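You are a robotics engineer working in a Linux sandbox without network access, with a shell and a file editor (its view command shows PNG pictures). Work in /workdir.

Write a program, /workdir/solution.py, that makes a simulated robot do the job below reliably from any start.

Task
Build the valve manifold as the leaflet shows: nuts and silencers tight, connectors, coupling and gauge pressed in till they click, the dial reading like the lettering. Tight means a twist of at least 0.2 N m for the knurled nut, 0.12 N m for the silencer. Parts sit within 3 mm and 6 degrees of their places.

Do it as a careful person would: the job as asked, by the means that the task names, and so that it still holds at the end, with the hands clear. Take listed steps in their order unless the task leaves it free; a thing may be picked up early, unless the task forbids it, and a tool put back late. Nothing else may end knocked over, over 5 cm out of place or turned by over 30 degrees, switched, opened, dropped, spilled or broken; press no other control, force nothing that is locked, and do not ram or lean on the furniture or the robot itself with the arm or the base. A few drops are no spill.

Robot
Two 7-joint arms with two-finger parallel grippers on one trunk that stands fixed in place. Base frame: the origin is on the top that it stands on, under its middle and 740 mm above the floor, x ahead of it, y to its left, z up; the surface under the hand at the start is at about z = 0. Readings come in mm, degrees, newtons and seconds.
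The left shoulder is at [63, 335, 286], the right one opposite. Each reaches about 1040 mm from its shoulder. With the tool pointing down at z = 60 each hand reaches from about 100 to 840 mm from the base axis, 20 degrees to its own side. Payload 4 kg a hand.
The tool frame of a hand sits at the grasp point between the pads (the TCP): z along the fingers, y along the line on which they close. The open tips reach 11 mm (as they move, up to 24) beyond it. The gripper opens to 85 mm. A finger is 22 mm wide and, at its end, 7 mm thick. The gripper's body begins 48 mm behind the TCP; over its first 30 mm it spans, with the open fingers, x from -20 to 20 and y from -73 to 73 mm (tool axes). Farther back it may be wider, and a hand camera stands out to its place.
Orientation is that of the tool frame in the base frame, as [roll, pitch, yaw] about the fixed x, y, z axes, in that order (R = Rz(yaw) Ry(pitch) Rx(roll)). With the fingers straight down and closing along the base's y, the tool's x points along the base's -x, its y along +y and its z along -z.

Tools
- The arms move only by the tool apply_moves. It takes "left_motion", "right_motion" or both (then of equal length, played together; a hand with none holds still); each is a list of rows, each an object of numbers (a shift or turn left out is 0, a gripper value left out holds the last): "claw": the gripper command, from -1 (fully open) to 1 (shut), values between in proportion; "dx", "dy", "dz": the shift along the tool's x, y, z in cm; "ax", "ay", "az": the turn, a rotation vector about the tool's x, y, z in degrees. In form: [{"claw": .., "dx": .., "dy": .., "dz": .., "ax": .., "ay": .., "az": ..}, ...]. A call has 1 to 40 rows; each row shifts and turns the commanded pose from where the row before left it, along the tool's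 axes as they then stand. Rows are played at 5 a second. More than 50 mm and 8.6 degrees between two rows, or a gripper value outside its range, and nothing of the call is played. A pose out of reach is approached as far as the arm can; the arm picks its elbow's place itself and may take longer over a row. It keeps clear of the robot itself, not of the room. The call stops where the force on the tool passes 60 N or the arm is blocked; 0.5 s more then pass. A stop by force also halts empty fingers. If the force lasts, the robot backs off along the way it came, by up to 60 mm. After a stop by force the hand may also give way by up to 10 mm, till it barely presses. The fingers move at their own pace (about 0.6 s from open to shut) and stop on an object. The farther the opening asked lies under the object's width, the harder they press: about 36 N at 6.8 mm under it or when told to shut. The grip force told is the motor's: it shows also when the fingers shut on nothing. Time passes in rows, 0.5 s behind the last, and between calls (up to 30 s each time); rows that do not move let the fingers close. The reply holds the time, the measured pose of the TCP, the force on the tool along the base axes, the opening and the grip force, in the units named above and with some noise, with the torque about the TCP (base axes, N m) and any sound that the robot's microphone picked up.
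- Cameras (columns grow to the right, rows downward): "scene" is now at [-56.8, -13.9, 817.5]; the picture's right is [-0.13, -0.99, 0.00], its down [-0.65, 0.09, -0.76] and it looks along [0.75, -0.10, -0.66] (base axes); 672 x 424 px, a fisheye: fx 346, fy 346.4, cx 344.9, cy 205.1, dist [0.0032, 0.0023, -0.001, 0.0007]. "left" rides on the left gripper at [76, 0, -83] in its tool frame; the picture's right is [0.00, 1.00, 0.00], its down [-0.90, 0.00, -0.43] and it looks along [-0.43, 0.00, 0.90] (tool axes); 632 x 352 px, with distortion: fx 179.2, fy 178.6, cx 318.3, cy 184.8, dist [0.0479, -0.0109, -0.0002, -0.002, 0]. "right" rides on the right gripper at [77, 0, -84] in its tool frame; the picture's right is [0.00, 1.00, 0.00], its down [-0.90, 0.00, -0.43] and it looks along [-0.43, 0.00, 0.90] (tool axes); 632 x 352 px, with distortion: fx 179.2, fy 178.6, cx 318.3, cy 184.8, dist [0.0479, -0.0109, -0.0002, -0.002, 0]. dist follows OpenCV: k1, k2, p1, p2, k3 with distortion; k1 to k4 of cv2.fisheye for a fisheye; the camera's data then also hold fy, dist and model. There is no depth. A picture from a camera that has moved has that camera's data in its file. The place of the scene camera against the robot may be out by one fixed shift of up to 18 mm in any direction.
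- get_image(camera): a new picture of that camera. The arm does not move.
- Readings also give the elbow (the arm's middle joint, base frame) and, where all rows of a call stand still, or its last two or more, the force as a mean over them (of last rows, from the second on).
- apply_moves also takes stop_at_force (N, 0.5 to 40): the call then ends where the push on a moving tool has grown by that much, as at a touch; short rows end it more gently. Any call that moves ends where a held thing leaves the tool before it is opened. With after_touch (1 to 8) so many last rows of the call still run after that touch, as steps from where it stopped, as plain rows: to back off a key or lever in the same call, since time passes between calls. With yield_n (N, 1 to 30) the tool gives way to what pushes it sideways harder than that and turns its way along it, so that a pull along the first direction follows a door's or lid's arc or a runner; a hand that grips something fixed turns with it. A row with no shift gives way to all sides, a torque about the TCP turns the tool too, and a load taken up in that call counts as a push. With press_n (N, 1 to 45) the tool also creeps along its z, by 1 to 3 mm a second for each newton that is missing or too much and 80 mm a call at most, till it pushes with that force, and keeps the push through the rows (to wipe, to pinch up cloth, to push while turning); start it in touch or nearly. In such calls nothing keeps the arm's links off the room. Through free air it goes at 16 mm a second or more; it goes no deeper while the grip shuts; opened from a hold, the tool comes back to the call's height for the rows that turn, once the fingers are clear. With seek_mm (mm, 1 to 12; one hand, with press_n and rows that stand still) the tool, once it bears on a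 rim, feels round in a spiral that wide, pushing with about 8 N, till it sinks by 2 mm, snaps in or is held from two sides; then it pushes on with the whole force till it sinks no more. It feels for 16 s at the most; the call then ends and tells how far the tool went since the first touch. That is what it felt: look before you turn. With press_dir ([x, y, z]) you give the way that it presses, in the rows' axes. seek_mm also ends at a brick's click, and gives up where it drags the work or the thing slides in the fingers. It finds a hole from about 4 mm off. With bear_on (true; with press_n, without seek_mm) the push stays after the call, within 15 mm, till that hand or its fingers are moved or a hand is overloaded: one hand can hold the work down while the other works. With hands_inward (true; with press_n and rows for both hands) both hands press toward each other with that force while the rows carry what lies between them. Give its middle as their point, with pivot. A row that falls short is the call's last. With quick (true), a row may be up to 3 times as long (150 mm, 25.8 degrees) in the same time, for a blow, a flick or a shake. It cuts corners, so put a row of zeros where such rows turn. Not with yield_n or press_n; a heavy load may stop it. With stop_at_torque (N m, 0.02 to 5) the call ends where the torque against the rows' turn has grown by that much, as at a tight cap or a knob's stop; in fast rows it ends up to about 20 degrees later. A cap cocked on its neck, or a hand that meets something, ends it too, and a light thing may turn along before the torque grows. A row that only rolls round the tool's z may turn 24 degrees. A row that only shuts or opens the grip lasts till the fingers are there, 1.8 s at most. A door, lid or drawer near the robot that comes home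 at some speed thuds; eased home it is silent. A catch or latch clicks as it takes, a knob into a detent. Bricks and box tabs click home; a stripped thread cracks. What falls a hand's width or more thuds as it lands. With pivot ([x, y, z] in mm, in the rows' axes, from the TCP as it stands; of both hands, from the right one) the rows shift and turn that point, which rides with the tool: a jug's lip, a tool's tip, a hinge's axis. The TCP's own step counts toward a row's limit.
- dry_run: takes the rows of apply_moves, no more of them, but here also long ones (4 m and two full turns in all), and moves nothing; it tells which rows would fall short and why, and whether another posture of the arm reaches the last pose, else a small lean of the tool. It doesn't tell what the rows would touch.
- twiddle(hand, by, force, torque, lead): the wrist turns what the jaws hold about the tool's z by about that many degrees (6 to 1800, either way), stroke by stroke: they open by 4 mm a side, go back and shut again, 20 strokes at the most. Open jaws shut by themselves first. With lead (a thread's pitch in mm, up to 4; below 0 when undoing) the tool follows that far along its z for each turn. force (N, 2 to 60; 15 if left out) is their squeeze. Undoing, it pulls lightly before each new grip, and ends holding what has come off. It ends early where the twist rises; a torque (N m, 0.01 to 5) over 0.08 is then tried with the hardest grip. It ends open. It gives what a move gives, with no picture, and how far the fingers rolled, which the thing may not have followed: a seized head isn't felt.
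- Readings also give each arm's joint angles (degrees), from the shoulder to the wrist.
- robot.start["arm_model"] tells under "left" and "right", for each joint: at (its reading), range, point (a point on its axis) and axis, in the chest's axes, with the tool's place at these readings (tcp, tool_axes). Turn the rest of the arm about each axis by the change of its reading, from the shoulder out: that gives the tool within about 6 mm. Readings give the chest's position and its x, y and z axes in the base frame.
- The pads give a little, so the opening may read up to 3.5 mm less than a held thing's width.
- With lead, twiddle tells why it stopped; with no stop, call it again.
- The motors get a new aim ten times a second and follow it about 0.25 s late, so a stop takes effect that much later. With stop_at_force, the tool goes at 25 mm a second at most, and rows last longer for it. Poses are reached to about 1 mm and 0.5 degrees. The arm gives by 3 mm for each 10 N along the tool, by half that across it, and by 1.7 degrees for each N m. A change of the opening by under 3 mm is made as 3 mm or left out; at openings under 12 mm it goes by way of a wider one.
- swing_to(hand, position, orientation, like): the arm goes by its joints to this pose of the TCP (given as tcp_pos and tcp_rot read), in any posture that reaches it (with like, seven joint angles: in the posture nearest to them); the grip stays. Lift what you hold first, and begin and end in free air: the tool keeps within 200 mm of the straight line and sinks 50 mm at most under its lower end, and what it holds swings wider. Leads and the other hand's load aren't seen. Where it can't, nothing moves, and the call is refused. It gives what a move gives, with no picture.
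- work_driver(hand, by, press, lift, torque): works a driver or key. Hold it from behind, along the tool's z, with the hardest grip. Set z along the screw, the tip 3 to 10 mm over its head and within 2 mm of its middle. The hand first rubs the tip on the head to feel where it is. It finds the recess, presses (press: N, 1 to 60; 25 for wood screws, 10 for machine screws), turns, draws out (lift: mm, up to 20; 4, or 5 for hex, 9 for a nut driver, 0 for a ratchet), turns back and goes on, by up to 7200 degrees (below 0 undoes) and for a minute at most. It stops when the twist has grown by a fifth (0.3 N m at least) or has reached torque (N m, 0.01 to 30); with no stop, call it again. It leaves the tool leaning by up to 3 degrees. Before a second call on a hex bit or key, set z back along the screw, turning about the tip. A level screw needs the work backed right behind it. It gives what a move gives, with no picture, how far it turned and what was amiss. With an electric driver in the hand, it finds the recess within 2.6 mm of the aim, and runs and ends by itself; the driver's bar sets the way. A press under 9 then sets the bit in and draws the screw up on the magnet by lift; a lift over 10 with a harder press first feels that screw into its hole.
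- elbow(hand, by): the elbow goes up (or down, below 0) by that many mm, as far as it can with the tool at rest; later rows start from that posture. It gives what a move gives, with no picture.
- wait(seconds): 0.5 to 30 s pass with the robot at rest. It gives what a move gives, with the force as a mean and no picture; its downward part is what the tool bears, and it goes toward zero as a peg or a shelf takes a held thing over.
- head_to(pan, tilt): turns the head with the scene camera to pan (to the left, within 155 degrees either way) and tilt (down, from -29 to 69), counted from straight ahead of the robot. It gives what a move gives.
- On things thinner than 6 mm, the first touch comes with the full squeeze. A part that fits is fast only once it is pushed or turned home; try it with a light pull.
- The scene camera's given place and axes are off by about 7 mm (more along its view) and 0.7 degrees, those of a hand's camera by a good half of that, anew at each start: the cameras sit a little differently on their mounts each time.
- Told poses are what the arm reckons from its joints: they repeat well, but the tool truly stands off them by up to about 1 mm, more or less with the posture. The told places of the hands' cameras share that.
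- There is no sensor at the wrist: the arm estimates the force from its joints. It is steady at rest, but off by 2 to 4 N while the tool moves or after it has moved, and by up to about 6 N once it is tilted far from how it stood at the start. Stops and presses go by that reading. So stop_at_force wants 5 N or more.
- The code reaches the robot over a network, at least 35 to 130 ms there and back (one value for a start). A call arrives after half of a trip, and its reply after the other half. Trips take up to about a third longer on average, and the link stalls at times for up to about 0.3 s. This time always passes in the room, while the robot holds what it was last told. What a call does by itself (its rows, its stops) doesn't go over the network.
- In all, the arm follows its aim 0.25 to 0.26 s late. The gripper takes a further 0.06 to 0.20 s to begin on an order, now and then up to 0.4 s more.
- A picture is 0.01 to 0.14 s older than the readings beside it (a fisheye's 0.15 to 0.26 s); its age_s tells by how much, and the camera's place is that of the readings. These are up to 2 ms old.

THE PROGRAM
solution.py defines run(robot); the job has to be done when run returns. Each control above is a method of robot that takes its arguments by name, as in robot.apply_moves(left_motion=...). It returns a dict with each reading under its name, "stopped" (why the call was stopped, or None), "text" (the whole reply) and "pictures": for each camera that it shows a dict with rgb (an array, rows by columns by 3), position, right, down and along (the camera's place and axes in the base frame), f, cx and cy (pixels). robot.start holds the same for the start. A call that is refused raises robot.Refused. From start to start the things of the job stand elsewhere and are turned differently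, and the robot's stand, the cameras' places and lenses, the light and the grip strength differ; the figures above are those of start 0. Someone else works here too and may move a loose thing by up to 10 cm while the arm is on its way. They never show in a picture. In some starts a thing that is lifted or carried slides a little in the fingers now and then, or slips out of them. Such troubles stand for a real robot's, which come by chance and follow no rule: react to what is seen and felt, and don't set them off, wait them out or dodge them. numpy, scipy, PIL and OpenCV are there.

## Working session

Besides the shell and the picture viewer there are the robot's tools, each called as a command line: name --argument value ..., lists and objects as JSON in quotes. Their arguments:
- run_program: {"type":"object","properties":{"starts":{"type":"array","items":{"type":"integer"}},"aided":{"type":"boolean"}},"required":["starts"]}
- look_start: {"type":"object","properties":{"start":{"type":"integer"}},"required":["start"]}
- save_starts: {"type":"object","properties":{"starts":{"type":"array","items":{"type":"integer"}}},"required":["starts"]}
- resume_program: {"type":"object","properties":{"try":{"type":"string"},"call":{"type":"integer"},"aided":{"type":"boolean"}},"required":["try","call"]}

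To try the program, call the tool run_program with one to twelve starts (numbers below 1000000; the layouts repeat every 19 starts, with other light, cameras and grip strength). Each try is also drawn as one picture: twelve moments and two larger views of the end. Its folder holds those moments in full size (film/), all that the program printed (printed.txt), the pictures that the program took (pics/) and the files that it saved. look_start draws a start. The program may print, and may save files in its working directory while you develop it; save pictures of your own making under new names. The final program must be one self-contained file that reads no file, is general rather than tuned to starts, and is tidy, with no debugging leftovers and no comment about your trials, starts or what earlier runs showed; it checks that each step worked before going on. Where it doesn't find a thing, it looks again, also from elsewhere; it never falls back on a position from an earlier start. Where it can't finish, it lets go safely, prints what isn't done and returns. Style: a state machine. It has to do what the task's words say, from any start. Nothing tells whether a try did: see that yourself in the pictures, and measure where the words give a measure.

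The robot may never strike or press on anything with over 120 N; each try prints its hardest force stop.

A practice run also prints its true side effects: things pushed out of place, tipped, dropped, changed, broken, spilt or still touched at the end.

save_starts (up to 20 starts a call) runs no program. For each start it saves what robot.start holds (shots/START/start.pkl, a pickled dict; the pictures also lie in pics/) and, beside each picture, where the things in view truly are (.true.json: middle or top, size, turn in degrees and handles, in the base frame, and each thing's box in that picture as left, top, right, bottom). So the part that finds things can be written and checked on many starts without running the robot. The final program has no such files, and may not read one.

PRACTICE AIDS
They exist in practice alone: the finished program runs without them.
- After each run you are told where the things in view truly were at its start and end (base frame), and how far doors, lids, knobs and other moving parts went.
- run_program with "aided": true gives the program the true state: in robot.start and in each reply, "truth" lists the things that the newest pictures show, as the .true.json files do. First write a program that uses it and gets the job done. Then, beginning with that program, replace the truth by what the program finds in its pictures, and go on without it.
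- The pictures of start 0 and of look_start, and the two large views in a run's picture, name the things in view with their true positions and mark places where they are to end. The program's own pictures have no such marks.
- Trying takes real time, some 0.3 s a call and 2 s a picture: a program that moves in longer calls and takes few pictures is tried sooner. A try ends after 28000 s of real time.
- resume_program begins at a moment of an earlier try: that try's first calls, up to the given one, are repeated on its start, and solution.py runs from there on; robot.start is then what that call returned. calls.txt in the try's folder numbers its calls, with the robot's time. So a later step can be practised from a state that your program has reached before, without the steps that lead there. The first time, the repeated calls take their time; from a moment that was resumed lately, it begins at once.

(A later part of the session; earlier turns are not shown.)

```bash
cd /workdir && ls && cat build.sh && wc -l src/* && cat src/a_geometry.py src/b_models.py
```

```text
build.sh
old
pics
runs
shots
solution.py
src
start0
tmp
#!/bin/sh
# usage: build.sh [time limit]  -> development build ; build.sh final -> the plain program
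cd /workdir
cat src/[a-l]_*.py > solution.py
[ "$1" = final ] || { echo "LIMIT = ${1:-9000}" >> solution.py; cat src/xdev.py >> solution.py; }
python -m pyflakes solution.py 2>/dev/null; python -c "import ast;ast.parse(open('solution.py').read())"; wc -l solution.py
   304 src/a_geometry.py
    60 src/b_models.py
   231 src/c_vision.py
   128 src/d_arms.py
    85 src/e_rig.py
   179 src/f_search.py
   115 src/g_kinds.py
   185 src/g_plan.py
    83 src/g_sight.py
   110 src/h_bench.py
   299 src/i_planner.py
   132 src/j_pilot.py
   175 src/k_scout.py
   425 src/l_job.py
    95 src/xdev.py
  2606 total
import collections
import functools
import itertools
import math

import cv2
import numpy as np
from scipy.optimize import least_squares
from scipy.spatial.transform import Rotation

# ---------------------------------------------------------------------------
# Poses: 4 x 4 matrices, millimetres and degrees
# ---------------------------------------------------------------------------

UP = np.array([0., 0., 1.])
HERE = np.eye(4)
ARMS = ('left', 'right')


def vec(*v):
    return np.array(v, float)


def unit(v):
    return v / (np.linalg.norm(v, axis=-1, keepdims=True) + 1e-12)


def pose(p=(0, 0, 0), R=None):
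    T = np.eye(4)
    T[:3, 3] = p
    if R is not None:
        T[:3, :3] = R
    return T


def shift(x=0., y=0., z=0.):
    return pose((x, y, z))


def turn(axis, degrees):
    """Rotation about the axis 0, 1 or 2."""
    c, s = math.cos(math.radians(degrees)), math.sin(math.radians(degrees))
    i, j = (axis + 1) % 3, (axis + 2) % 3
    T = np.eye(4)
    T[i, i], T[i, j], T[j, i], T[j, j] = c, -s, s, c
    return T


def flat_pose(x, y, yaw, z=0.):
    return shift(x, y, z) @ turn(2, yaw)


def inverse(T):
    return pose(-T[:3, :3].T @ T[:3, 3], T[:3, :3].T)


def carry(T, points):
    return np.asarray(points, float) @ T[:3, :3].T + T[:3, 3]


def rotation(rotvec):
    return cv2.Rodrigues(np.radians(np.asarray(rotvec, float)))[0]


def rotvec(R):
    return Rotation.from_matrix(R).as_rotvec(degrees=True)


def nudged(T, delta):
    """T shifted and turned in its own axes by the six numbers of delta."""
    return T @ pose(delta[:3], rotation(delta[3:]))


def offset(A, B):
    """The six numbers that nudge A into B."""
    D = inverse(A) @ B
    return np.r_[D[:3, 3], rotvec(D[:3, :3])]


def moved(T, by):
    return shift(*by) @ T


def heading(T):
    return math.degrees(math.atan2(T[1, 0], T[0, 0]))


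def angle_between(a, b):
    return math.degrees(math.acos(float(np.clip(unit(a) @ unit(b), -1, 1))))


def tilt(T):
    return angle_between(T[:3, 2], UP)


def wrap(degrees):
    return (degrees + 180.) % 360. - 180.


def gap(A, B):
    """Distance and angle between two poses."""
    d = offset(A, B)
    return float(np.linalg.norm(d[:3])), float(np.linalg.norm(d[3:]))


def blend(A, B, t):
    R = A[:3, :3] @ rotation(t * rotvec(A[:3, :3].T @ B[:3, :3]))
    return pose(A[:3, 3] + t * (B[:3, 3] - A[:3, 3]), R)


def aligning(a, b):
    """The shortest rotation that takes direction a to direction b."""
    axis = np.cross(a, b)
    if np.linalg.norm(axis) < 1e-9:
        axis = np.cross(a, vec(1, 0, 0) if abs(a[0]) < .9 else vec(0, 1, 0))
    return rotation(unit(axis) * angle_between(a, b))


# ---------------------------------------------------------------------------
# Shapes: unions of convex solids, with marks on their faces
# ---------------------------------------------------------------------------

class Solid:
    """A convex solid lofted through rings of equally many points."""

    def __init__(self, rings, colour, frame=None):
        rings = np.array(rings, float)
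        if frame is not None:
            rings = carry(frame, rings)
        self.colour, self.rings = colour, rings
        self.corners = rings.reshape(-1, 3)
        self.middle = self.corners.mean(0)
        self.radius = np.linalg.norm(self.corners - self.middle, axis=1).max()
        after = np.roll(rings, -1, 1)
        sides = unit(np.cross(after[:-1] - rings[:-1] + after[1:] - rings[1:], rings[1:] - rings[:-1]))
        top = unit(np.cross(rings[-1] - rings[-1].mean(0), after[-1] - rings[-1].mean(0)).sum(0))
        n = rings.shape[1]
        self.bands = np.concatenate([np.tile(-top, (1, n, 1)), sides, np.tile(top, (1, n, 1))])
        self.normals = np.concatenate([sides.reshape(-1, 3), [-top, top]])
        self.levels = (self.corners @ self.normals.T).max(0)

    def edges(self):
        """Both ends of every edge and the normals of the two faces that meet in it."""
        rings, bands = self.rings, self.bands
        round_edges = rings, np.roll(rings, -1, 1), bands[:-1], bands[1:]
        long_edges = rings[:-1], rings[1:], np.roll(bands[1:-1], 1, 1), bands[1:-1]
        return [np.concatenate([a.reshape(-1, 3), b.reshape(-1, 3)]) for a, b in zip(round_edges, long_edges)]

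    def surface(self, spacing):
        """Points spread over the faces, with their normals and areas."""
        rings = np.concatenate([self.rings[:1] * 0 + self.rings[0].mean(0), self.rings,
                                self.rings[:1] * 0 + self.rings[-1].mean(0)])
        after = np.roll(rings, -1, 1)
        samples = []
        for a, b, c, d, normal in zip(*(v.reshape(-1, 3) for v in (rings[:-1], after[:-1], rings[1:], after[1:],
                                                                   self.bands))):
            wide, long = np.linalg.norm([b - a, d - c], axis=1), np.linalg.norm(c + d - a - b) / 2
            rows = max(round(long / spacing), 1)
            for v in (np.arange(rows) + .5) / rows:
                width = wide[0] + v * (wide[1] - wide[0])
                count = max(round(width / spacing), 1)
                u = (np.arange(count)[:, None] + .5) / count
                points = (1 - v) * (a + u * (b - a)) + v * (c + u * (d - c))
                samples.append(np.c_[points, np.tile(np.r_[normal, width * long / rows / count], (count, 1))])
        return thinned(np.concatenate(samples), spacing)

    def distance(self, points):
        """Signed distance; somewhat too small off the edges."""
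        return (points @ self.normals.T - self.levels).max(-1)

    def entry(self, origin, rays):
        """Multiples of the rays at which they enter the solid (inf for a miss)."""
        slope = rays @ self.normals.T
        slope[np.abs(slope) < 1e-9] = 1e-9
        t = (self.levels - self.normals @ origin) / slope
        near = np.where(slope < 0, t, -np.inf).max(1)
        far = np.where(slope > 0, t, np.inf).min(1)
        return np.where((near < far) & (far > 0), near, np.inf)


def thinned(samples, spacing):
    """Merges surface samples that lie close together and face the same way."""
    cells = np.c_[np.floor(samples[:, :3] / spacing + .37), np.round(samples[:, 3:6] * 1.4)]
    _, group = np.unique(cells, axis=0, return_inverse=True)
    area = samples[:, 6] + 1e-6
    sums = np.stack([np.bincount(group.ravel(), samples[:, k] * area) for k in range(6)], 1)
    total = np.bincount(group.ravel(), area)
    return np.c_[sums[:, :3] / total[:, None], unit(sums[:, 3:]), total]


def block(x, y, z, colour, corner=0., bevel=0., frame=None):
    """A box over the ranges x, y and z, with rounded upright edges and bevelled ends."""
    def ring(height, inset):
        r = max(corner - inset, .05) if corner else 0.
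        points = []
        for k, (sx, sy) in enumerate(((1, 1), (-1, 1), (-1, -1), (1, -1))):
            cx, cy = x[sx > 0] - sx * (r + inset), y[sy > 0] - sy * (r + inset)
            for a in np.radians(90 * k + (np.linspace(0, 90, 4) if corner else vec(45))):
                points.append((cx + r * math.cos(a), cy + r * math.sin(a), height))
        return points
    steps = [(z[0], 0.), (z[1], 0.)]
    if bevel:
        steps = [(z[0], bevel), (z[0] + bevel, 0.), (z[1] - bevel, 0.), (z[1], bevel)]
    return Solid([ring(*step) for step in steps], colour, frame)


def turned(profile, colour, frame=None, sides=20):
    """A solid of revolution about z through (height, radius) pairs."""
    a = np.arange(sides) * 2 * np.pi / sides
    grow = 2 / (1 + math.cos(math.pi / sides))
    return Solid([np.c_[grow * r * np.cos(a), grow * r * np.sin(a), np.full(sides, z)] for z, r in profile],
                 colour, frame)


def prism(outline, x, colour, frame=None):
    """The convex hull of points in the y-z plane, drawn out over the range x."""
    hull = cv2.convexHull(np.array(outline, np.float32))[:, 0]
    return Solid([np.c_[np.full(len(hull), end), hull] for end in x], colour, frame)


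class Mark:
    """A hole or a spot: a disc or a rectangle in the x-y plane of a frame."""

    def __init__(self, frame, outline, colour):
        self.frame, self.outline, self.colour = frame, np.array(outline, float), colour

    def edges(self):
        ring = carry(self.frame, np.c_[self.outline, np.zeros(len(self.outline))])
        normal = np.tile(self.frame[:3, 2], (len(ring), 1))
        return [ring, np.roll(ring, -1, 0), normal, normal]

    def covers(self, points):
        local = np.abs(carry(inverse(self.frame), points))
        return ((local < np.r_[self.outline.max(0), .5]).all(1)
                & (np.hypot(*local[:, :2].T) < np.hypot(*self.outline[0])))


def disc(frame, diameter, colour='black'):
    a = np.arange(16) * np.pi / 8
    return Mark(frame, .51 * diameter * np.c_[np.cos(a), np.sin(a)], colour)


def slot(frame, length, width):
    return Mark(frame, vec((1, 1), (-1, 1), (-1, -1), (1, -1)) * (length / 2, width / 2), 'black')


class Shape:
    """Solids and marks, with samples of their edges and surfaces."""

    def __init__(self, solids, marks=(), spacing=2.5):
        self.solids, self.marks = list(solids), list(marks)
        self.corners = np.concatenate([s.corners for s in self.solids])
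        self.low, self.high = self.corners.min(0), self.corners.max(0)
        self.middle = (self.low + self.high) / 2
        self.radius = np.linalg.norm(self.corners - self.middle, axis=1).max()
        samples = []
        for index, piece in enumerate(self.solids + self.marks):
            a, b, first, second = piece.edges()
            length = np.linalg.norm(b - a, axis=1)
            count = np.maximum(np.round(length / spacing), 1).astype(int)
            k = np.repeat(np.arange(len(a)), count)
            t = np.concatenate([(np.arange(c) + .5) / c for c in count])[:, None]
            weight = np.minimum(length / count / spacing, 1.)[k]
            samples.append(np.c_[a[k] + t * (b - a)[k], unit(b - a)[k], first[k], second[k], weight,
                                 np.full(len(k), index)])
        samples = np.concatenate(samples)
        samples = samples[samples[:, 12] > .2]
        self.points, self.tangents, self.first, self.second = np.split(samples[:, :12], 4, axis=1)
        self.weights, self.piece = samples[:, 12], samples[:, 13].astype(int)
        self.is_mark = self.piece >= len(self.solids)
        self.is_crease = (self.first * self.second).sum(1) < .5
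        self.spacing = spacing

    def skin(self):
        """Points of the outer surface with their normals, areas and colours."""
        samples = [solid.surface(1.4 * self.spacing) for solid in self.solids]
        colours = np.concatenate([[s.colour] * len(points) for s, points in zip(self.solids, samples)]).astype('U8')
        samples = np.concatenate(samples)
        outside = self.distance(samples[:, :3] + .6 * samples[:, 3:6]) > 0
        samples, colours = samples[outside], colours[outside]
        for mark in self.marks:
            colours[mark.covers(samples[:, :3])] = mark.colour
        return samples[:, :3], samples[:, 3:6], samples[:, 6], colours

    def distance(self, points):
        return np.min([s.distance(points) for s in self.solids], axis=0)

    def entry(self, origin, rays):
        """Nearest entry of each ray and the index of the solid that it meets."""
        t = np.full((len(self.solids), len(rays)), np.inf)
        directions = unit(rays)
        for i, solid in enumerate(self.solids):
            to_middle = solid.middle - origin
            near = np.flatnonzero(to_middle @ to_middle - (directions @ to_middle) ** 2 < solid.radius ** 2)
            if len(near):
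                t[i, near] = solid.entry(origin, rays[near])
        return t.min(0), t.argmin(0)


def joined(bodies, spacing):
    """One shape made of several (shape, pose) bodies."""
    return Shape([Solid(s.rings, s.colour, T) for shape, T in bodies for s in shape.solids],
                 [Mark(T @ m.frame, m.outline, m.colour) for shape, T in bodies for m in shape.marks], spacing)


# ---------------------------------------------------------------------------
# The things of the job. Every frame has z up and its front toward -y.
# ---------------------------------------------------------------------------

PLATE_TOP, TRAY_TOP, STUD_TOP, DIAL = 28., 22., 96.5, 25.5
STUDS = (-58., 0., 58.)
COLUMNS = (-60.8, 0., 60.8)
FORWARD = turn(0, 90)
FLIPPED = turn(0, 180)


def hole(x, y, z, diameter, colour='black'):
    return disc(shift(x, y, z), diameter, colour)


def rod(low, high, radius, colour, frame=None, sides=20):
    return turned([(low, radius), (high, radius)], colour, frame, sides)


PLATE = Shape([block((-130, 130), (-55, 55), (0, PLATE_TOP), 'metal', corner=1)]
              + [rod(PLATE_TOP, 86, 4.7, 'brass', shift(x, 22), 12) for x in STUDS]
              + [rod(86, STUD_TOP, 3.9, 'brass', shift(x, 22), 12) for x in STUDS]
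              + [rod(PLATE_TOP, 39.5, 2.2, 'metal', shift(x, 35), 8) for x in STUDS],
              [hole(x, 30, PLATE_TOP, 14) for x in (-110.7, 110.7)] + [hole(x, 9, PLATE_TOP, 4.8) for x in STUDS]
              + [hole(-105, -30, PLATE_TOP, 9.8), hole(105, -30, PLATE_TOP, 11.7)], spacing=3.5)
VALVE_TRAY = Shape([block((-90, 90), (-130, 130), (0, TRAY_TOP), 'tray', corner=1)], spacing=6)
FITTING_TRAY = Shape(VALVE_TRAY.solids,
                     [hole(x, 33.5, TRAY_TOP, d) for x, d in zip(COLUMNS, (12.8, 12.8, 11.2))]
                     + [hole(0, 97.5, TRAY_TOP, 9)] + [slot(shift(x, -30.3, TRAY_TOP), 17, 4.8) for x in COLUMNS],
                     spacing=6)

SEAL = Shape([block((-16, 16), (-21, 21), (0, 4), 'red', corner=3)],
             [disc(side @ shift(0, y, 2), d, 'none') for side in (shift(z=2), shift(z=2) @ FLIPPED)
              for y, d in ((0, 11.2), (-13, 6), (13, 6))], spacing=2)
BODY = Shape([block((-16, 16), (-21, 21), (0, 22), 'blue', corner=1),
              rod(22, 28.5, 2, 'metal', shift(0, 13), 8), rod(21, 31, 5, 'brass', shift(z=11.3) @ FORWARD, 12)],
             [hole(0, 0, 22, 12.4), disc(FLIPPED, 12)], spacing=2)
COIL = Shape([block((-15, 15), (-18, 20), (0, 31.6), 'black', corner=3),
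              block((-15, 15), (-50, -18), (0, 12), 'black', corner=1)],
             [hole(0, 0, 31.6, 10.6), hole(-6, -36, 12, 5), hole(6, -36, 12, 5)], spacing=2)
NUT = Shape([rod(0, 13, 12.8, 'metal')], [hole(0, 0, 13, 9.7), disc(FLIPPED, 9.6)], spacing=2)
CONNECTOR = Shape([block((-12, 12), (-12, 12), (0, 26), 'grey', corner=1.5, bevel=.8),
                   rod(12, 16, 5.5, 'black', shift(z=14) @ FORWARD, 12),
                   rod(16, 25.6, 7.4, 'black', shift(z=14) @ FORWARD, 12),
                   rod(26, 27, 3, 'brass', sides=12)]
                  + [rod(-9, 0, 2, 'brass', shift(x), 8) for x in (-6, 6)], spacing=2)
SILENCER = Shape([rod(0, 10.7, 11.3, 'brass'), turned([(10.7, 9.8), (35.6, 5.5)], 'bronze'), rod(-8, 0, 5, 'brass')],
                 spacing=2)
COUPLING = Shape([rod(0, 20, 9, 'black'), rod(20, 24, 8.4, 'blue'), rod(-13, 0, 4.6, 'metal', sides=12)],
                 [hole(0, 0, 24, 8)], spacing=2)
GAUGE = Shape([turned([(6.5, 19.3), (24, 20), (DIAL, 19.3)], 'black', sides=28), rod(0, 6.5, 7, 'brass', sides=12),
               rod(-14, 0, 4, 'brass', sides=12)], [hole(0, 0, DIAL, 36, 'white')], spacing=2)

LEANING = shift(z=4) @ turn(0, 60)
LEAFLET = Shape([block((-210, 210), (0, 300), (-3, 0), 'paper', frame=LEANING),
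                 block((-210, 210), (5, 190), (0, 3), 'paper')], spacing=20)
WORK = (PLATE, VALVE_TRAY, FITTING_TRAY)
WALL = Shape([block((-1500, 1500), (0, 200), (0, 1500), 'wall')], spacing=500)
```

```bash
cd /workdir && cat src/l_job.py src/xdev.py
```

```text
# ---------------------------------------------------------------------------
# The job: a state machine in which every state returns the next one
# ---------------------------------------------------------------------------

CLEAR_POSES = {'left': moved(down(20), (130, 540, 360)), 'right': moved(down(180), (270, -260, 360))}
EFFORT_PER_SEAT = 20


def roll_rows(degrees, lead=0.):
    count = math.ceil(abs(degrees) / STROKE_STEP)
    return [row(vec(0, 0, lead * degrees / 360, 0, 0, degrees) / count) for _ in range(count)]


class Job:
    def __init__(self, robot):
        self.rig, self.bench = Rig(robot), Bench()
        self.pilot = Pilot(self.rig, self.bench)
        self.scout = Scout(self.pilot)
        self.effort, self.attempts, self.views = collections.Counter(), 0, []
        self.kind = self.part = self.move = self.landing = None
        self.is_surveyed = self.is_fast = self.is_checked = False

    def run(self):
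        state = self.survey
        while state:
            try:
                state = state()
            except (Setback, self.rig.robot.Refused) as trouble:
                print(f'Setback in {state.__name__}: {trouble}')
                self.effort[self.kind] += 1
                state = None if state == self.finish else self.recover
        for kind in KINDS:
            if self.bench.open_seats(kind):
                print(f'Not done: {len(self.bench.open_seats(kind))} x {kind.name}')

    @property
    def arm(self):
        return self.pilot.arm

    def excess(self):
        """How far the effort spent on the present step has passed what it may take."""
        return self.effort[self.kind] - (EFFORT_PER_SEAT * len(self.kind.seats) if self.kind else 3)

    # Getting to know the bench

    def survey(self):
        """Takes the arms out of the picture and finds the fixtures with the head's camera."""
        rig, bench = self.rig, self.bench
        for arm, T in CLEAR_POSES.items():
            rig.move(arm, moved(rig.aims[arm], (370 - rig.aims[arm][2, 3]) * UP))
            rig.swing(arm, T, joints_for(arm, T))
        bench.places = {}
        bench.parts = [Part(kind, place, place.local) for kind in (SEALS, BODIES, COILS, NUTS) for place in kind.pockets]
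        bench.seek_wall(self.scout.overview((LEAFLET, VALVE_TRAY, PLATE, FITTING_TRAY), 7. * self.effort[None]))
        return self.inspect

    def inspect(self):
        """Takes a closer look at the fixtures and finds the fittings."""
        bench, pilot = self.bench, self.pilot
        work = np.array([bench.places[fixture][:3, 3] for fixture in (PLATE, FITTING_TRAY)])
        views = self.scout.use(min(ARMS, key=lambda arm: np.linalg.norm(work - SHOULDERS[arm], axis=1).max()))
        self.scout.find_again(FITTING_TRAY)
        for corner in ((-70, -110, 0), (-70, 110, 0), (70, 110, 0), (70, -110, 0)):
            views += filter(None, [pilot.look_at(carry(bench.places[FITTING_TRAY], corner), 300)])
        bench.refit(FITTING_TRAY, views[-4:])
        for fixture in (LEAFLET, VALVE_TRAY):
            before = bench.places[fixture]
            if bench.seek_fixture(fixture, views, [before @ turn(2, a) for a in range(-6, 7, 3)], 60, 6) < FAIR_MATCH:
                bench.places[fixture] = before
            elif fixture is LEAFLET:
                bench.places[WALL] = bench.places[LEAFLET] @ inverse(before) @ bench.places[WALL]
        self.scout.take_stock(views, bench.places[FITTING_TRAY][:3, 3], 260)
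        pilot.margin, self.is_surveyed = 18., True
        return self.choose

    def search(self):
        return self.choose if self.scout.search(self.kind, self.bench.open_seats(self.kind)) else self.finish

    def look_again(self):
        """No move has been found: what is known of the parts and the plate may be out of date."""
        self.effort[self.kind] += 5
        self.pilot.refused.clear()
        self.scout.find_again(PLATE)
        for part in [part for part in self.bench.parts if part.kind is self.kind and not part.is_home]:
            self.scout.locate(part)
        return self.choose

    # Deciding

    def choose(self):
        """Picks the leaflet's next step, a part for it and a move for that part."""
        bench = self.bench
        kind = next((kind for kind in KINDS if bench.open_seats(kind)), None)
        if kind is None:
            return self.finish if self.is_checked else self.check_all
        self.kind, self.move, self.attempts, self.is_fast = kind, None, 0, False
        self.effort[kind] += 1
        if self.excess() > 0:
            return self.finish
        parts = [part for part in bench.parts if part.kind is kind and not part.is_home]
        if kind in bench.missing() and (bench.last_seen is not None or not parts):
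            return self.search
        seats, stages = bench.open_seats(kind), STAGES
        for part in [part for part in parts if part.place in seats][:1]:
            parts, seats = [part], [part.place]
            stages = [Planner.in_place] if kind.thread or kind.clicks else STAGES
        planners = {part: Planner(bench, self.pilot.spaces(part), kind, seats) for part in parts}
        for stage in itertools.takewhile(lambda _: not self.move, stages):
            for part, planner in planners.items():
                source = part.place or Place(None, part.local), bench.pose(part)
                move = planner.best(stage, [source], self.move.cost if self.move else np.inf)
                if move:
                    self.part, self.move = part, move
        if not self.move:
            return self.search if kind in bench.missing() else self.look_again
        take = self.move.take
        bench.correct(self.part, moved(take.pose, (bench.pose(self.part) - take.pose)[2, 3] * UP)
                      if take is self.move.put else take.pose)
        self.head_for(self.move.put)
        return self.approach

    def head_for(self, put):
        self.move.put, self.landing = put, inverse(self.bench.pose(put.place)) @ put.pose

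    def goal(self):
        """The tool's pose with the held part where it is to be let go."""
        return self.bench.pose(self.move.put.place) @ self.landing @ self.pilot.hold.tool

    def height(self):
        return (self.pilot.tool - self.goal())[2, 3]

    # Taking a part

    def approach(self):
        """Brings the open hand over the part, and makes sure of where that lies."""
        pilot, part, take = self.pilot, self.part, self.move.take
        self.scout.use(self.move.arm)
        if part.place is None and self.arm not in part.seen_by:
            self.scout.locate(part)
            return self.choose
        self.rig.grip(self.arm, take.opening)
        pilot.go(take.empty.top, take.empty.joints)
        self.views = []
        if self.sight_part():
            pilot.way_out = [take.empty.top]
            pilot.straight(self.bench.pose(part) @ inverse(take.pose) @ take.empty.bend)
            if self.sight_part():
                return self.grasp if take.opening else self.drag
            pilot.withdraw()
        if self.part is None:
            self.scout.locate(part)
        return self.choose

    def sight_part(self):
        """Fits the part and its fixture anew; tells whether the planned grasp still suits."""
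        bench, part, kind, take = self.bench, self.part, self.kind, self.move.take
        self.views.append(self.pilot.look())
        if part.base and not self.scout.track(part.base, self.views):
            self.pilot.withdraw()
            self.scout.find_again(part.base)
            return False
        T = bench.pose(part)
        spot = self.scout.spot(kind, T, self.views, part)
        if spot.views:
            sighting = spot.judge(T, on_level(2.5, 4) if part.place or kind.rests_at(T) else anyhow(1.2, 2))
            if not sighting.is_sure:
                self.part = None
                return False
            T = sighting.pose
            if kind is GAUGES and self.move.put.place in kind.seats and take is not self.move.put:
                T = T @ turn(2, needle_turn(spot.views, [T] * len(spot.views)) or 0.)
            bench.correct(part, T)
        return np.linalg.norm((T - take.pose)[:2, 3]) < 3 and gap(T, take.pose)[1] < 6

    def grasp(self):
        pilot, part, take = self.pilot, self.part, self.move.take
        aim, direction = self.bench.pose(part) @ take.hold.tool, take.empty.direction
        goal = pilot.true_to(aim)
        pilot.straight(moved(goal, 40 * direction))
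        pilot.way_out.insert(0, moved(goal, 45 * direction))
        short = pilot.feel(goal)
        if self.rig.readings['stopped'] and short < 3.5:
            pilot.straight(moved(pilot.tool, 2 * direction), settle=True)
        if short > 3.5 or abs(self.rig.grip(self.arm, 0) - take.hold.width) > 3:
            self.rig.grip(self.arm, take.opening)
            self.distrust(take.hold)
            pilot.withdraw()
            self.scout.locate(part)
            raise Setback(f'the fingers have missed the {self.kind.name}')
        x, _, z = offset(aim, pilot.tool)[:3]
        pilot.hold = take.hold.at(take.hold.tool @ shift(x, 0, z))
        self.bench.parts.remove(part)
        if take is self.move.put:
            return self.tighten if self.kind.thread else self.press
        return self.lift

    def distrust(self, failed):
        for hold in holds_of(self.kind):
            hold.cost += 12 * (hold.width == failed.width and abs(hold.lean - failed.lean) < 8)

    def lift(self):
        pilot, take = self.pilot, self.move.take
        pilot.way_out = [moved(pilot.tool, (take.loaded.bend - take.tool)[:3, 3]), take.loaded.top]
        pilot.straight(pilot.way_out[0], 5., stop_at_force=20)
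        pilot.withdraw()
        return self.carry

    def drag(self):
        pilot, part, take, put = self.pilot, self.part, self.move.take, self.move.put
        pilot.way_out.insert(0, pilot.tool)
        pilot.feel(moved(self.bench.pose(part) @ take.hold.tool, -4 * take.empty.direction), 5.)
        self.rig.aims[self.arm] = pilot.tool
        pilot.press(self.rig.rows_to(self.arm, moved(pilot.tool, (put.tool - take.tool)[:3, 3]), 3.), 7.)
        pilot.way_out = [put.empty.bend, put.empty.top]
        self.bench.correct(part, blend(take.pose, put.pose, .7))
        part.seen_by = set()
        pilot.withdraw()
        return self.choose

    # Putting it down

    def carry(self):
        put = self.move.put
        self.pilot.go(put.loaded.top, put.loaded.joints)
        self.views = []
        return self.insert if self.sight_goal() else self.rethink

    def sight_goal(self):
        """Fits the held part and the fixture anew; tells whether the planned stance still suits."""
        pilot, put = self.pilot, self.move.put
        self.views.append(pilot.look())
        held = self.scout.measure_hold(self.views[-1], 1.5 if self.part.place else 3.)
        if self.has_slipped():
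            raise Setback(f'the {self.kind.name} has slipped out')
        if held is None:
            return False
        if self.kind is GAUGES and put.place in GAUGES.seats:
            held = held @ turn(2, needle_turn(self.views, [view.tools[self.arm] @ held for view in self.views]) or 0.)
        pilot.hold = pilot.hold.at(inverse(held))
        if put.place.base and not self.scout.track(put.place.base, self.views):
            pilot.withdraw()
            self.scout.find_again(put.place.base)
            return False
        distance, angle = gap(self.goal(), put.tool)
        return distance < 3.5 and angle < 5

    def has_slipped(self):
        return self.rig.width(self.arm) < self.pilot.hold.width / 2

    def rethink(self):
        """Finds a stance for the part as it is held now; after some attempts, no longer at a seat."""
        self.attempts += 1
        self.effort[self.kind] += .5
        seats = [seat for seat in self.kind.seats if self.bench.is_free(seat)]
        seats *= self.move.put.place in self.kind.seats and self.attempts < 5
        planner = Planner(self.bench, {self.arm: self.pilot.space(self.arm)}, self.kind, seats)
        put = planner.place_for(self.arm, self.pilot.hold, self.attempts < 7)
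        if put is None or self.attempts > 9:
            return self.let_go
        self.head_for(put)
        return self.carry

    def insert(self):
        """Lines the part up over its place and lowers it until it touches."""
        pilot, put, kind = self.pilot, self.move.put, self.kind
        direction, on_seat = put.loaded.direction, put.place in kind.seats
        over = (put.place.depth + 7 if put.place.depth else 30) * direction
        pilot.way_out = [put.loaded.top]
        pilot.straight(moved(self.goal(), over), 10.)
        if not self.sight_goal():
            pilot.withdraw()
            return self.rethink
        goal, self.rig.sounds = pilot.true_to(self.goal()), ''
        pilot.straight(moved(goal, over - 2 * direction))
        pilot.way_out.insert(0, moved(goal, over))
        pilot.feel(moved(goal, -2 * direction))
        if self.has_slipped():
            raise Setback(f'the {kind.name} has slipped out')
        if on_seat and kind.clicks:
            return self.press
        highest = 2.5 + (kind.thread.height if on_seat and kind.thread else 0.)
        if self.height() > highest and put.place.depth:
            pilot.press([STILL] * 3, 10., seek_mm=4)
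        if self.height() > highest + 3 * (not put.place.depth):
            return self.back_off
        return self.tighten if on_seat and kind.thread and put.hold.is_straight and pilot.hold.is_straight else self.release

    def back_off(self):
        """The part hasn't gone in; if it won't come out either, it stays."""
        self.attempts += 1
        if not self.rig.move(self.arm, moved(self.pilot.tool, (self.move.put.place.depth + 7) * UP), 3., stop_at_force=12):
            self.pilot.feel(self.goal())
            self.is_fast = self.kind.clicks
            return self.release
        self.pilot.way_out = [self.move.put.loaded.top]
        self.pilot.withdraw()
        return self.rethink

    def press(self):
        """Feels for the hole and presses the part in until it clicks."""
        for force, options in ((28., {'seek_mm': 4}), (38., {})):
            self.pilot.press([STILL] * 3, force, **options)
            self.is_fast = any(word in self.rig.sounds for word in ('snap', 'click'))
            if self.is_fast or self.height() > 4:
                break
        return self.release if self.is_fast else self.back_off

    def tighten(self):
        """Runs the part down in long strokes, then turns it until the twist has risen to the torque."""
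        rig, arm, thread, part = self.rig, self.arm, self.kind.thread, self.part
        (low, high), width, start = self.move.put.arc, self.pilot.hold.width, rig.aims[self.arm]
        room, full = max(self.height() - .5, 0.), 360 * thread.height / thread.lead
        roll, turned = 0., 0.
        while not self.is_fast and turned < full + 720:
            if part.turned < full - 400:
                by = min(high - roll, full - 380 - part.turned)
                reply = rig.play(arm, [{'claw': claw(width - 3)}] + roll_rows(by, thread.lead) + [STILL])
                if reply['stopped'] or abs(rig.width(arm) - width) > 3.5:
                    break
                rig.play(arm, [{'claw': claw(width + 8)}] + roll_rows(low - roll - by))
                rig.aims[arm] = rig.aims[arm] @ shift(z=thread.lead * by / 360) @ turn(2, low - roll)
            else:
                by = min(high - roll, 90.)
                stopped = rig.call('twiddle', hand=arm, by=by, force=15, lead=thread.lead, torque=thread.torque)['stopped']
                rig.aims[arm], self.is_fast = self.pilot.tool, 'rose to the torque' in (stopped or '')
                if stopped:
                    break
                rig.move(arm, start @ shift(z=min(thread.lead * (turned + by) / 360, room)) @ turn(2, low))
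            roll, turned, part.turned = low, turned + by, part.turned + by
        return self.release

    def release(self):
        pilot, put, turned = self.pilot, self.move.put, self.part.turned
        if put.place.base:
            T = self.bench.pose(put.place) @ pose(R=self.landing[:3, :3])
        else:
            T = pilot.tool @ inverse(pilot.hold.tool)
        self.rig.grip(self.arm, put.opening)
        self.part, pilot.hold = self.bench.add(self.kind, T, put.place if put.place.base else None), None
        self.part.turned = turned
        pilot.way_out = [put.empty.top]
        pilot.straight(moved(pilot.tool, 45 * put.empty.direction), 10.)
        self.views = [pilot.look()]
        pilot.withdraw()
        pilot.refused.clear()
        return self.verify if put.place.base else self.choose

    def verify(self):
        """Sees whether the part stands in its place; if in doubt, from two more sides."""
        bench, part, kind = self.bench, self.part, self.kind
        is_loose = (kind.thread or kind.clicks) and not self.is_fast
        for attempt in range(2):
            if attempt:
                self.views = self.pilot.look_round([carry(bench.pose(part), kind.shape.middle)] * 2, 200)
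            self.scout.track(part.base, self.views)
            sighting = self.scout.standing(kind, part.place, bench.pose(part), self.views, part)
            is_down = sighting and (sighting.pose - bench.pose(part))[2, 3] < 2.5
            if is_down or sighting and is_loose:
                break
        if not sighting:
            bench.lose(part)
        elif is_down and not is_loose and part.place in kind.seats:
            part.is_home = True
        else:
            bench.correct(part, sighting.pose)
        return self.choose

    # Troubles, and the end

    def recover(self):
        """Gets the hand into free air again."""
        pilot = self.pilot
        self.rig.aims[self.arm] = pilot.tool
        if pilot.hold and self.has_slipped():
            pilot.hold, self.bench.last_seen = None, pilot.tool[:3, 3]
            self.distrust(self.move.take.hold)
        if self.excess() > 6:
            return self.finish
        pilot.withdraw()
        if not self.is_surveyed:
            return self.survey if self.excess() <= 0 else self.finish
        return self.rethink if pilot.hold else self.choose

    def let_go(self):
        """Lowers a part for which there is no stance onto the table, as it is held."""
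        pilot = self.pilot
        planner = Planner(self.bench, {self.arm: pilot.space(self.arm)}, self.kind, [])
        for spot, roll in itertools.product(planner.open_spots(self.arm), ROLLS):
            over = pose(spot + pilot.tool[2, 3] * UP, (roll @ pilot.tool)[:3, :3])
            joints = pilot.space(self.arm).postures([over, moved(over, (45 - over[2, 3]) * UP)], 0.)
            if joints:
                pilot.go(over, joints[0])
                break
        pilot.way_out = [pilot.tool]
        pilot.feel(moved(pilot.tool, -pilot.tool[2, 3] * UP))
        self.rig.grip(self.arm, pilot.hold.width + 14)
        pilot.hold, self.bench.last_seen = None, pilot.tool[:3, 3]
        pilot.withdraw()
        return self.choose

    def check_all(self):
        """A last look at the whole manifold; a part that is no longer in its place is looked at closely."""
        self.is_checked = True
        bench = self.bench
        views = self.pilot.look_round([carry(bench.places[PLATE], (x, 0, 60)) for x in (-60, 60, 0)], 230)
        if views and self.scout.track(PLATE, views):
            for part in [part for part in bench.parts if part.kind.thread or part.kind.clicks]:
                if not self.scout.standing(part.kind, part.place, bench.pose(part), views, part):
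                    self.kind, self.part, self.views, self.is_fast = part.kind, part, views, True
                    part.is_home = False
                    self.verify()
        return self.choose

    def finish(self):
        if self.pilot.hold:
            self.let_go()
        self.pilot.withdraw()
        for arm in (self.arm, other(self.arm)):
            self.pilot.park(arm)


def run(robot):
    Job(robot).run()


import pickle, time, traceback, inspect as _inspect
np.set_printoptions(precision=1, suppress=True, linewidth=200)
SHOTS, EXTRA, _log, JOB = [], {}, [], []
_print = print
def log(*a):
    if not _log: _log.append(open('log.txt', 'w'))
    _log[0].write(' '.join(map(str, a)) + '\n'); _log[0].flush()
def print(*a):
    log('!!', *a); _print(f"t{JOB[0].rig.readings['time']:.0f}", *a)
def desc(T): return f"p{np.round(T[:3,3],1)} yaw{heading(T):.1f} tilt{angle_between(T[:3,2],UP):.1f}"
def _pack(b):
    names = {**NAMES, WALL: 'wall'}
    def pl(p):
        return None if p.place is None else ('seat', p.kind.seats.index(p.place)) if p.place in p.kind.seats else ('pocket', p.kind.pockets.index(p.place))
    return dict(places={names[f]: T for f, T in b.places.items()}, parts=[(KINDS.index(p.kind), pl(p), p.local, p.is_home) for p in b.parts])
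_look = Rig.look
def _kept_look(rig, camera):
    v = _look(rig, camera); j = JOB[0]
    d = {k: x for k, x in rig.readings.items() if k not in ('pictures', 'arm_model', 'text')}
    pic = dict(rig.readings['pictures'][camera]); pic['png'] = cv2.imencode('.png', pic.pop('rgb'))[1]
    h = j.pilot.hold
    d.update(cam=camera, tag=STATE[0], pic=pic, bench=_pack(j.bench), kind=j.kind and KINDS.index(j.kind), hold=h and (h.tool, h.width), mounts=dict(rig.mounts))
    SHOTS.append(d); v.number = len(SHOTS) - 1
    log(f'    look #{v.number} {camera}')
    return v
Rig.look = _kept_look
CALLS, STATE = [0], ['']
_call = Rig.call
def _logged_call(rig, control, **kw):
    CALLS[0] += 1
    try: r = _call(rig, control, **kw)
    except rig.robot.Refused as e:
        log('    REFUSED', control, str(e)[:200]); raise
    arm = kw.get('hand') or ('left' if 'left_motion' in kw else 'right')
    if r.get('stopped') or r.get('heard') or 'press_n' in kw or control == 'twiddle':
        ex = {k: x for k, x in r.items() if k not in rig.robot.start and k not in ('heard', 'stopped', 'text', 'pictures')}
        log(f"    c{CALLS[0]} {control} {({k: x for k, x in kw.items() if not k.endswith('motion') and k not in ('hand', 'press_dir', 'like', 'position', 'orientation')})} z{r[arm + '_tcp_pos'][2]} F{r[arm + '_wrist_force']} w{r[arm + '_gripper_width']} stop:{str(r.get('stopped'))[:70]} heard:{r.get('heard')} {str(ex)[:200] if ex else ''}")
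    return r
Rig.call = _logged_call
def dst(s):
    t = s.tool
    return f"lean{angle_between(t[:3,2],-UP):.0f}{'^' if t[2,0]>0 else 'v'} sl{math.degrees(math.asin(abs(t[2,1]))):.0f} op{s.opening-s.hold.width:.0f} arc{s.arc} at{s.pose[:3,3].round()}"
def _state(name):
    f = getattr(Job, name)
    @functools.wraps(f)
    def g(self):
        STATE[0] = name; t = time.process_time()
        log(f"[{self.rig.readings['time']:.0f}s c{CALLS[0]}] {name} {self.kind.name if self.kind else ''} {self.arm}")
        if self.rig.readings['time'] > LIMIT and name == 'choose': return self.finish
        r = f(self)
        if name == 'choose' and r == self.approach:
            m = self.move; p = m.put.place
            log(f"  PLAN {m.arm} c{m.cost:.0f} w{m.take.hold.width:.0f} {'seat' if p in self.kind.seats else 'pocket' if p in self.kind.pockets else 'table'} | {dst(m.take)} | {dst(m.put)} cpu{time.process_time() - t:.0f}")
        if name == 'inspect':
            for f_, T in self.bench.places.items(): log('  ', NAMES.get(f_, 'wall'), desc(T))
            for p in self.bench.parts[12:]: log('  ', p.kind.name, 'pocket' if p.place else 'loose', desc(self.bench.pose(p)))
            log('   missing', [k.name for k in self.bench.missing()])
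        if name == 'verify': log('  ->', 'lost' if self.part not in self.bench.parts else 'HOME' if self.part.is_home else 'standing')
        return r
    setattr(Job, name, g)
for _n in 'survey inspect search look_again choose approach grasp lift drag carry rethink insert back_off press tighten release verify recover let_go check_all finish'.split(): _state(_n)
def _after(cls, name, fn):
    f = getattr(cls, name)
    @functools.wraps(f)
    def g(self, *a, **k):
        before = fn(self, a, None, None); r = f(self, *a, **k); fn(self, a, r, [before]); return r
    setattr(cls, name, g)
def _fix(name):
    def fn(b, a, r, before):
        if before is None: return b.places.get(a[0])
        d = offset(before[0], b.places[a[0]]) if before[0] is not None else np.zeros(6)
        log(f'    {name} {NAMES[a[0]][-8:]} m{r:.2f} d{d[[0, 1, 5]]}')
    return fn
_after(Bench, 'refit', _fix('refit')); _after(Bench, 'seek_fixture', _fix('seek'))
_after(Bench, 'calibrate', lambda b, a, r, before: before and log(f'    calibrate m{r:.2f}', offset(HERE, a[0][0].mounts[a[0][0].camera])))
_after(Bench, 'add', lambda b, a, r, before: before and log('    add', a[0].name, desc(a[1]), 'placed' if r.place else 'loose'))
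_after(Scout, 'measure_hold', lambda s, a, r, before: before and log('    hold', None if r is None else np.r_[(r - inverse(s.pilot.hold.tool))[:3, 3], rotvec(r[:3, :3] @ s.pilot.hold.tool[:3, :3])], getattr(s, 'note', '')))
_after(Scout, 'standing', lambda s, a, r, before: before and STATE[0] in ('verify', 'check_all') and log('    standing', a[0].name, r and f'c{r.colour:.1f} m{r.match:.2f} {offset(a[2], r.pose)}'))
_after(Spot, 'judge', lambda s, a, r, before: before and _inspect.stack()[2].function == 'sight_part' and log(f'    part c{r.colour:.1f} m{r.match:.2f} {offset(a[0], r.pose)}'))
_after(Spot, 'identify', lambda s, a, r, before: before and r.merit > 0 and log(f'    identify {s.kind.name} c{r.colour:.1f} m{r.match:.2f} M{r.merit:.2f} {desc(r.pose)}'))
_after(Pilot, 'feel', lambda s, a, r, before: before and log(f'    feel short{r:.1f} miss{(s.tool - a[0])[:2, 3]}', f'h{JOB[0].height():.1f}' if s.hold else ''))
_after(Pilot, 'press', lambda s, a, r, before: before and s.hold and log(f'    pressed h{JOB[0].height():.1f} off{(s.tool - JOB[0].goal())[:2, 3]}'))
_after(Rig, 'grip', lambda s, a, r, before: before and a[1] == 0 and log(f'    grip {r}'))
_needle = needle_turn
def needle_turn(views, poses):
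    r = _needle(views, poses); log('    needle', r); return r
def run(robot):
    JOB.append(Job(robot))
    try: JOB[0].run()
    except Exception:
        log(traceback.format_exc()); _print(traceback.format_exc()[-900:])
    finally:
        pickle.dump(SHOTS, open('shots.pkl', 'wb')); log('END', JOB[0].rig.readings['time'])
```

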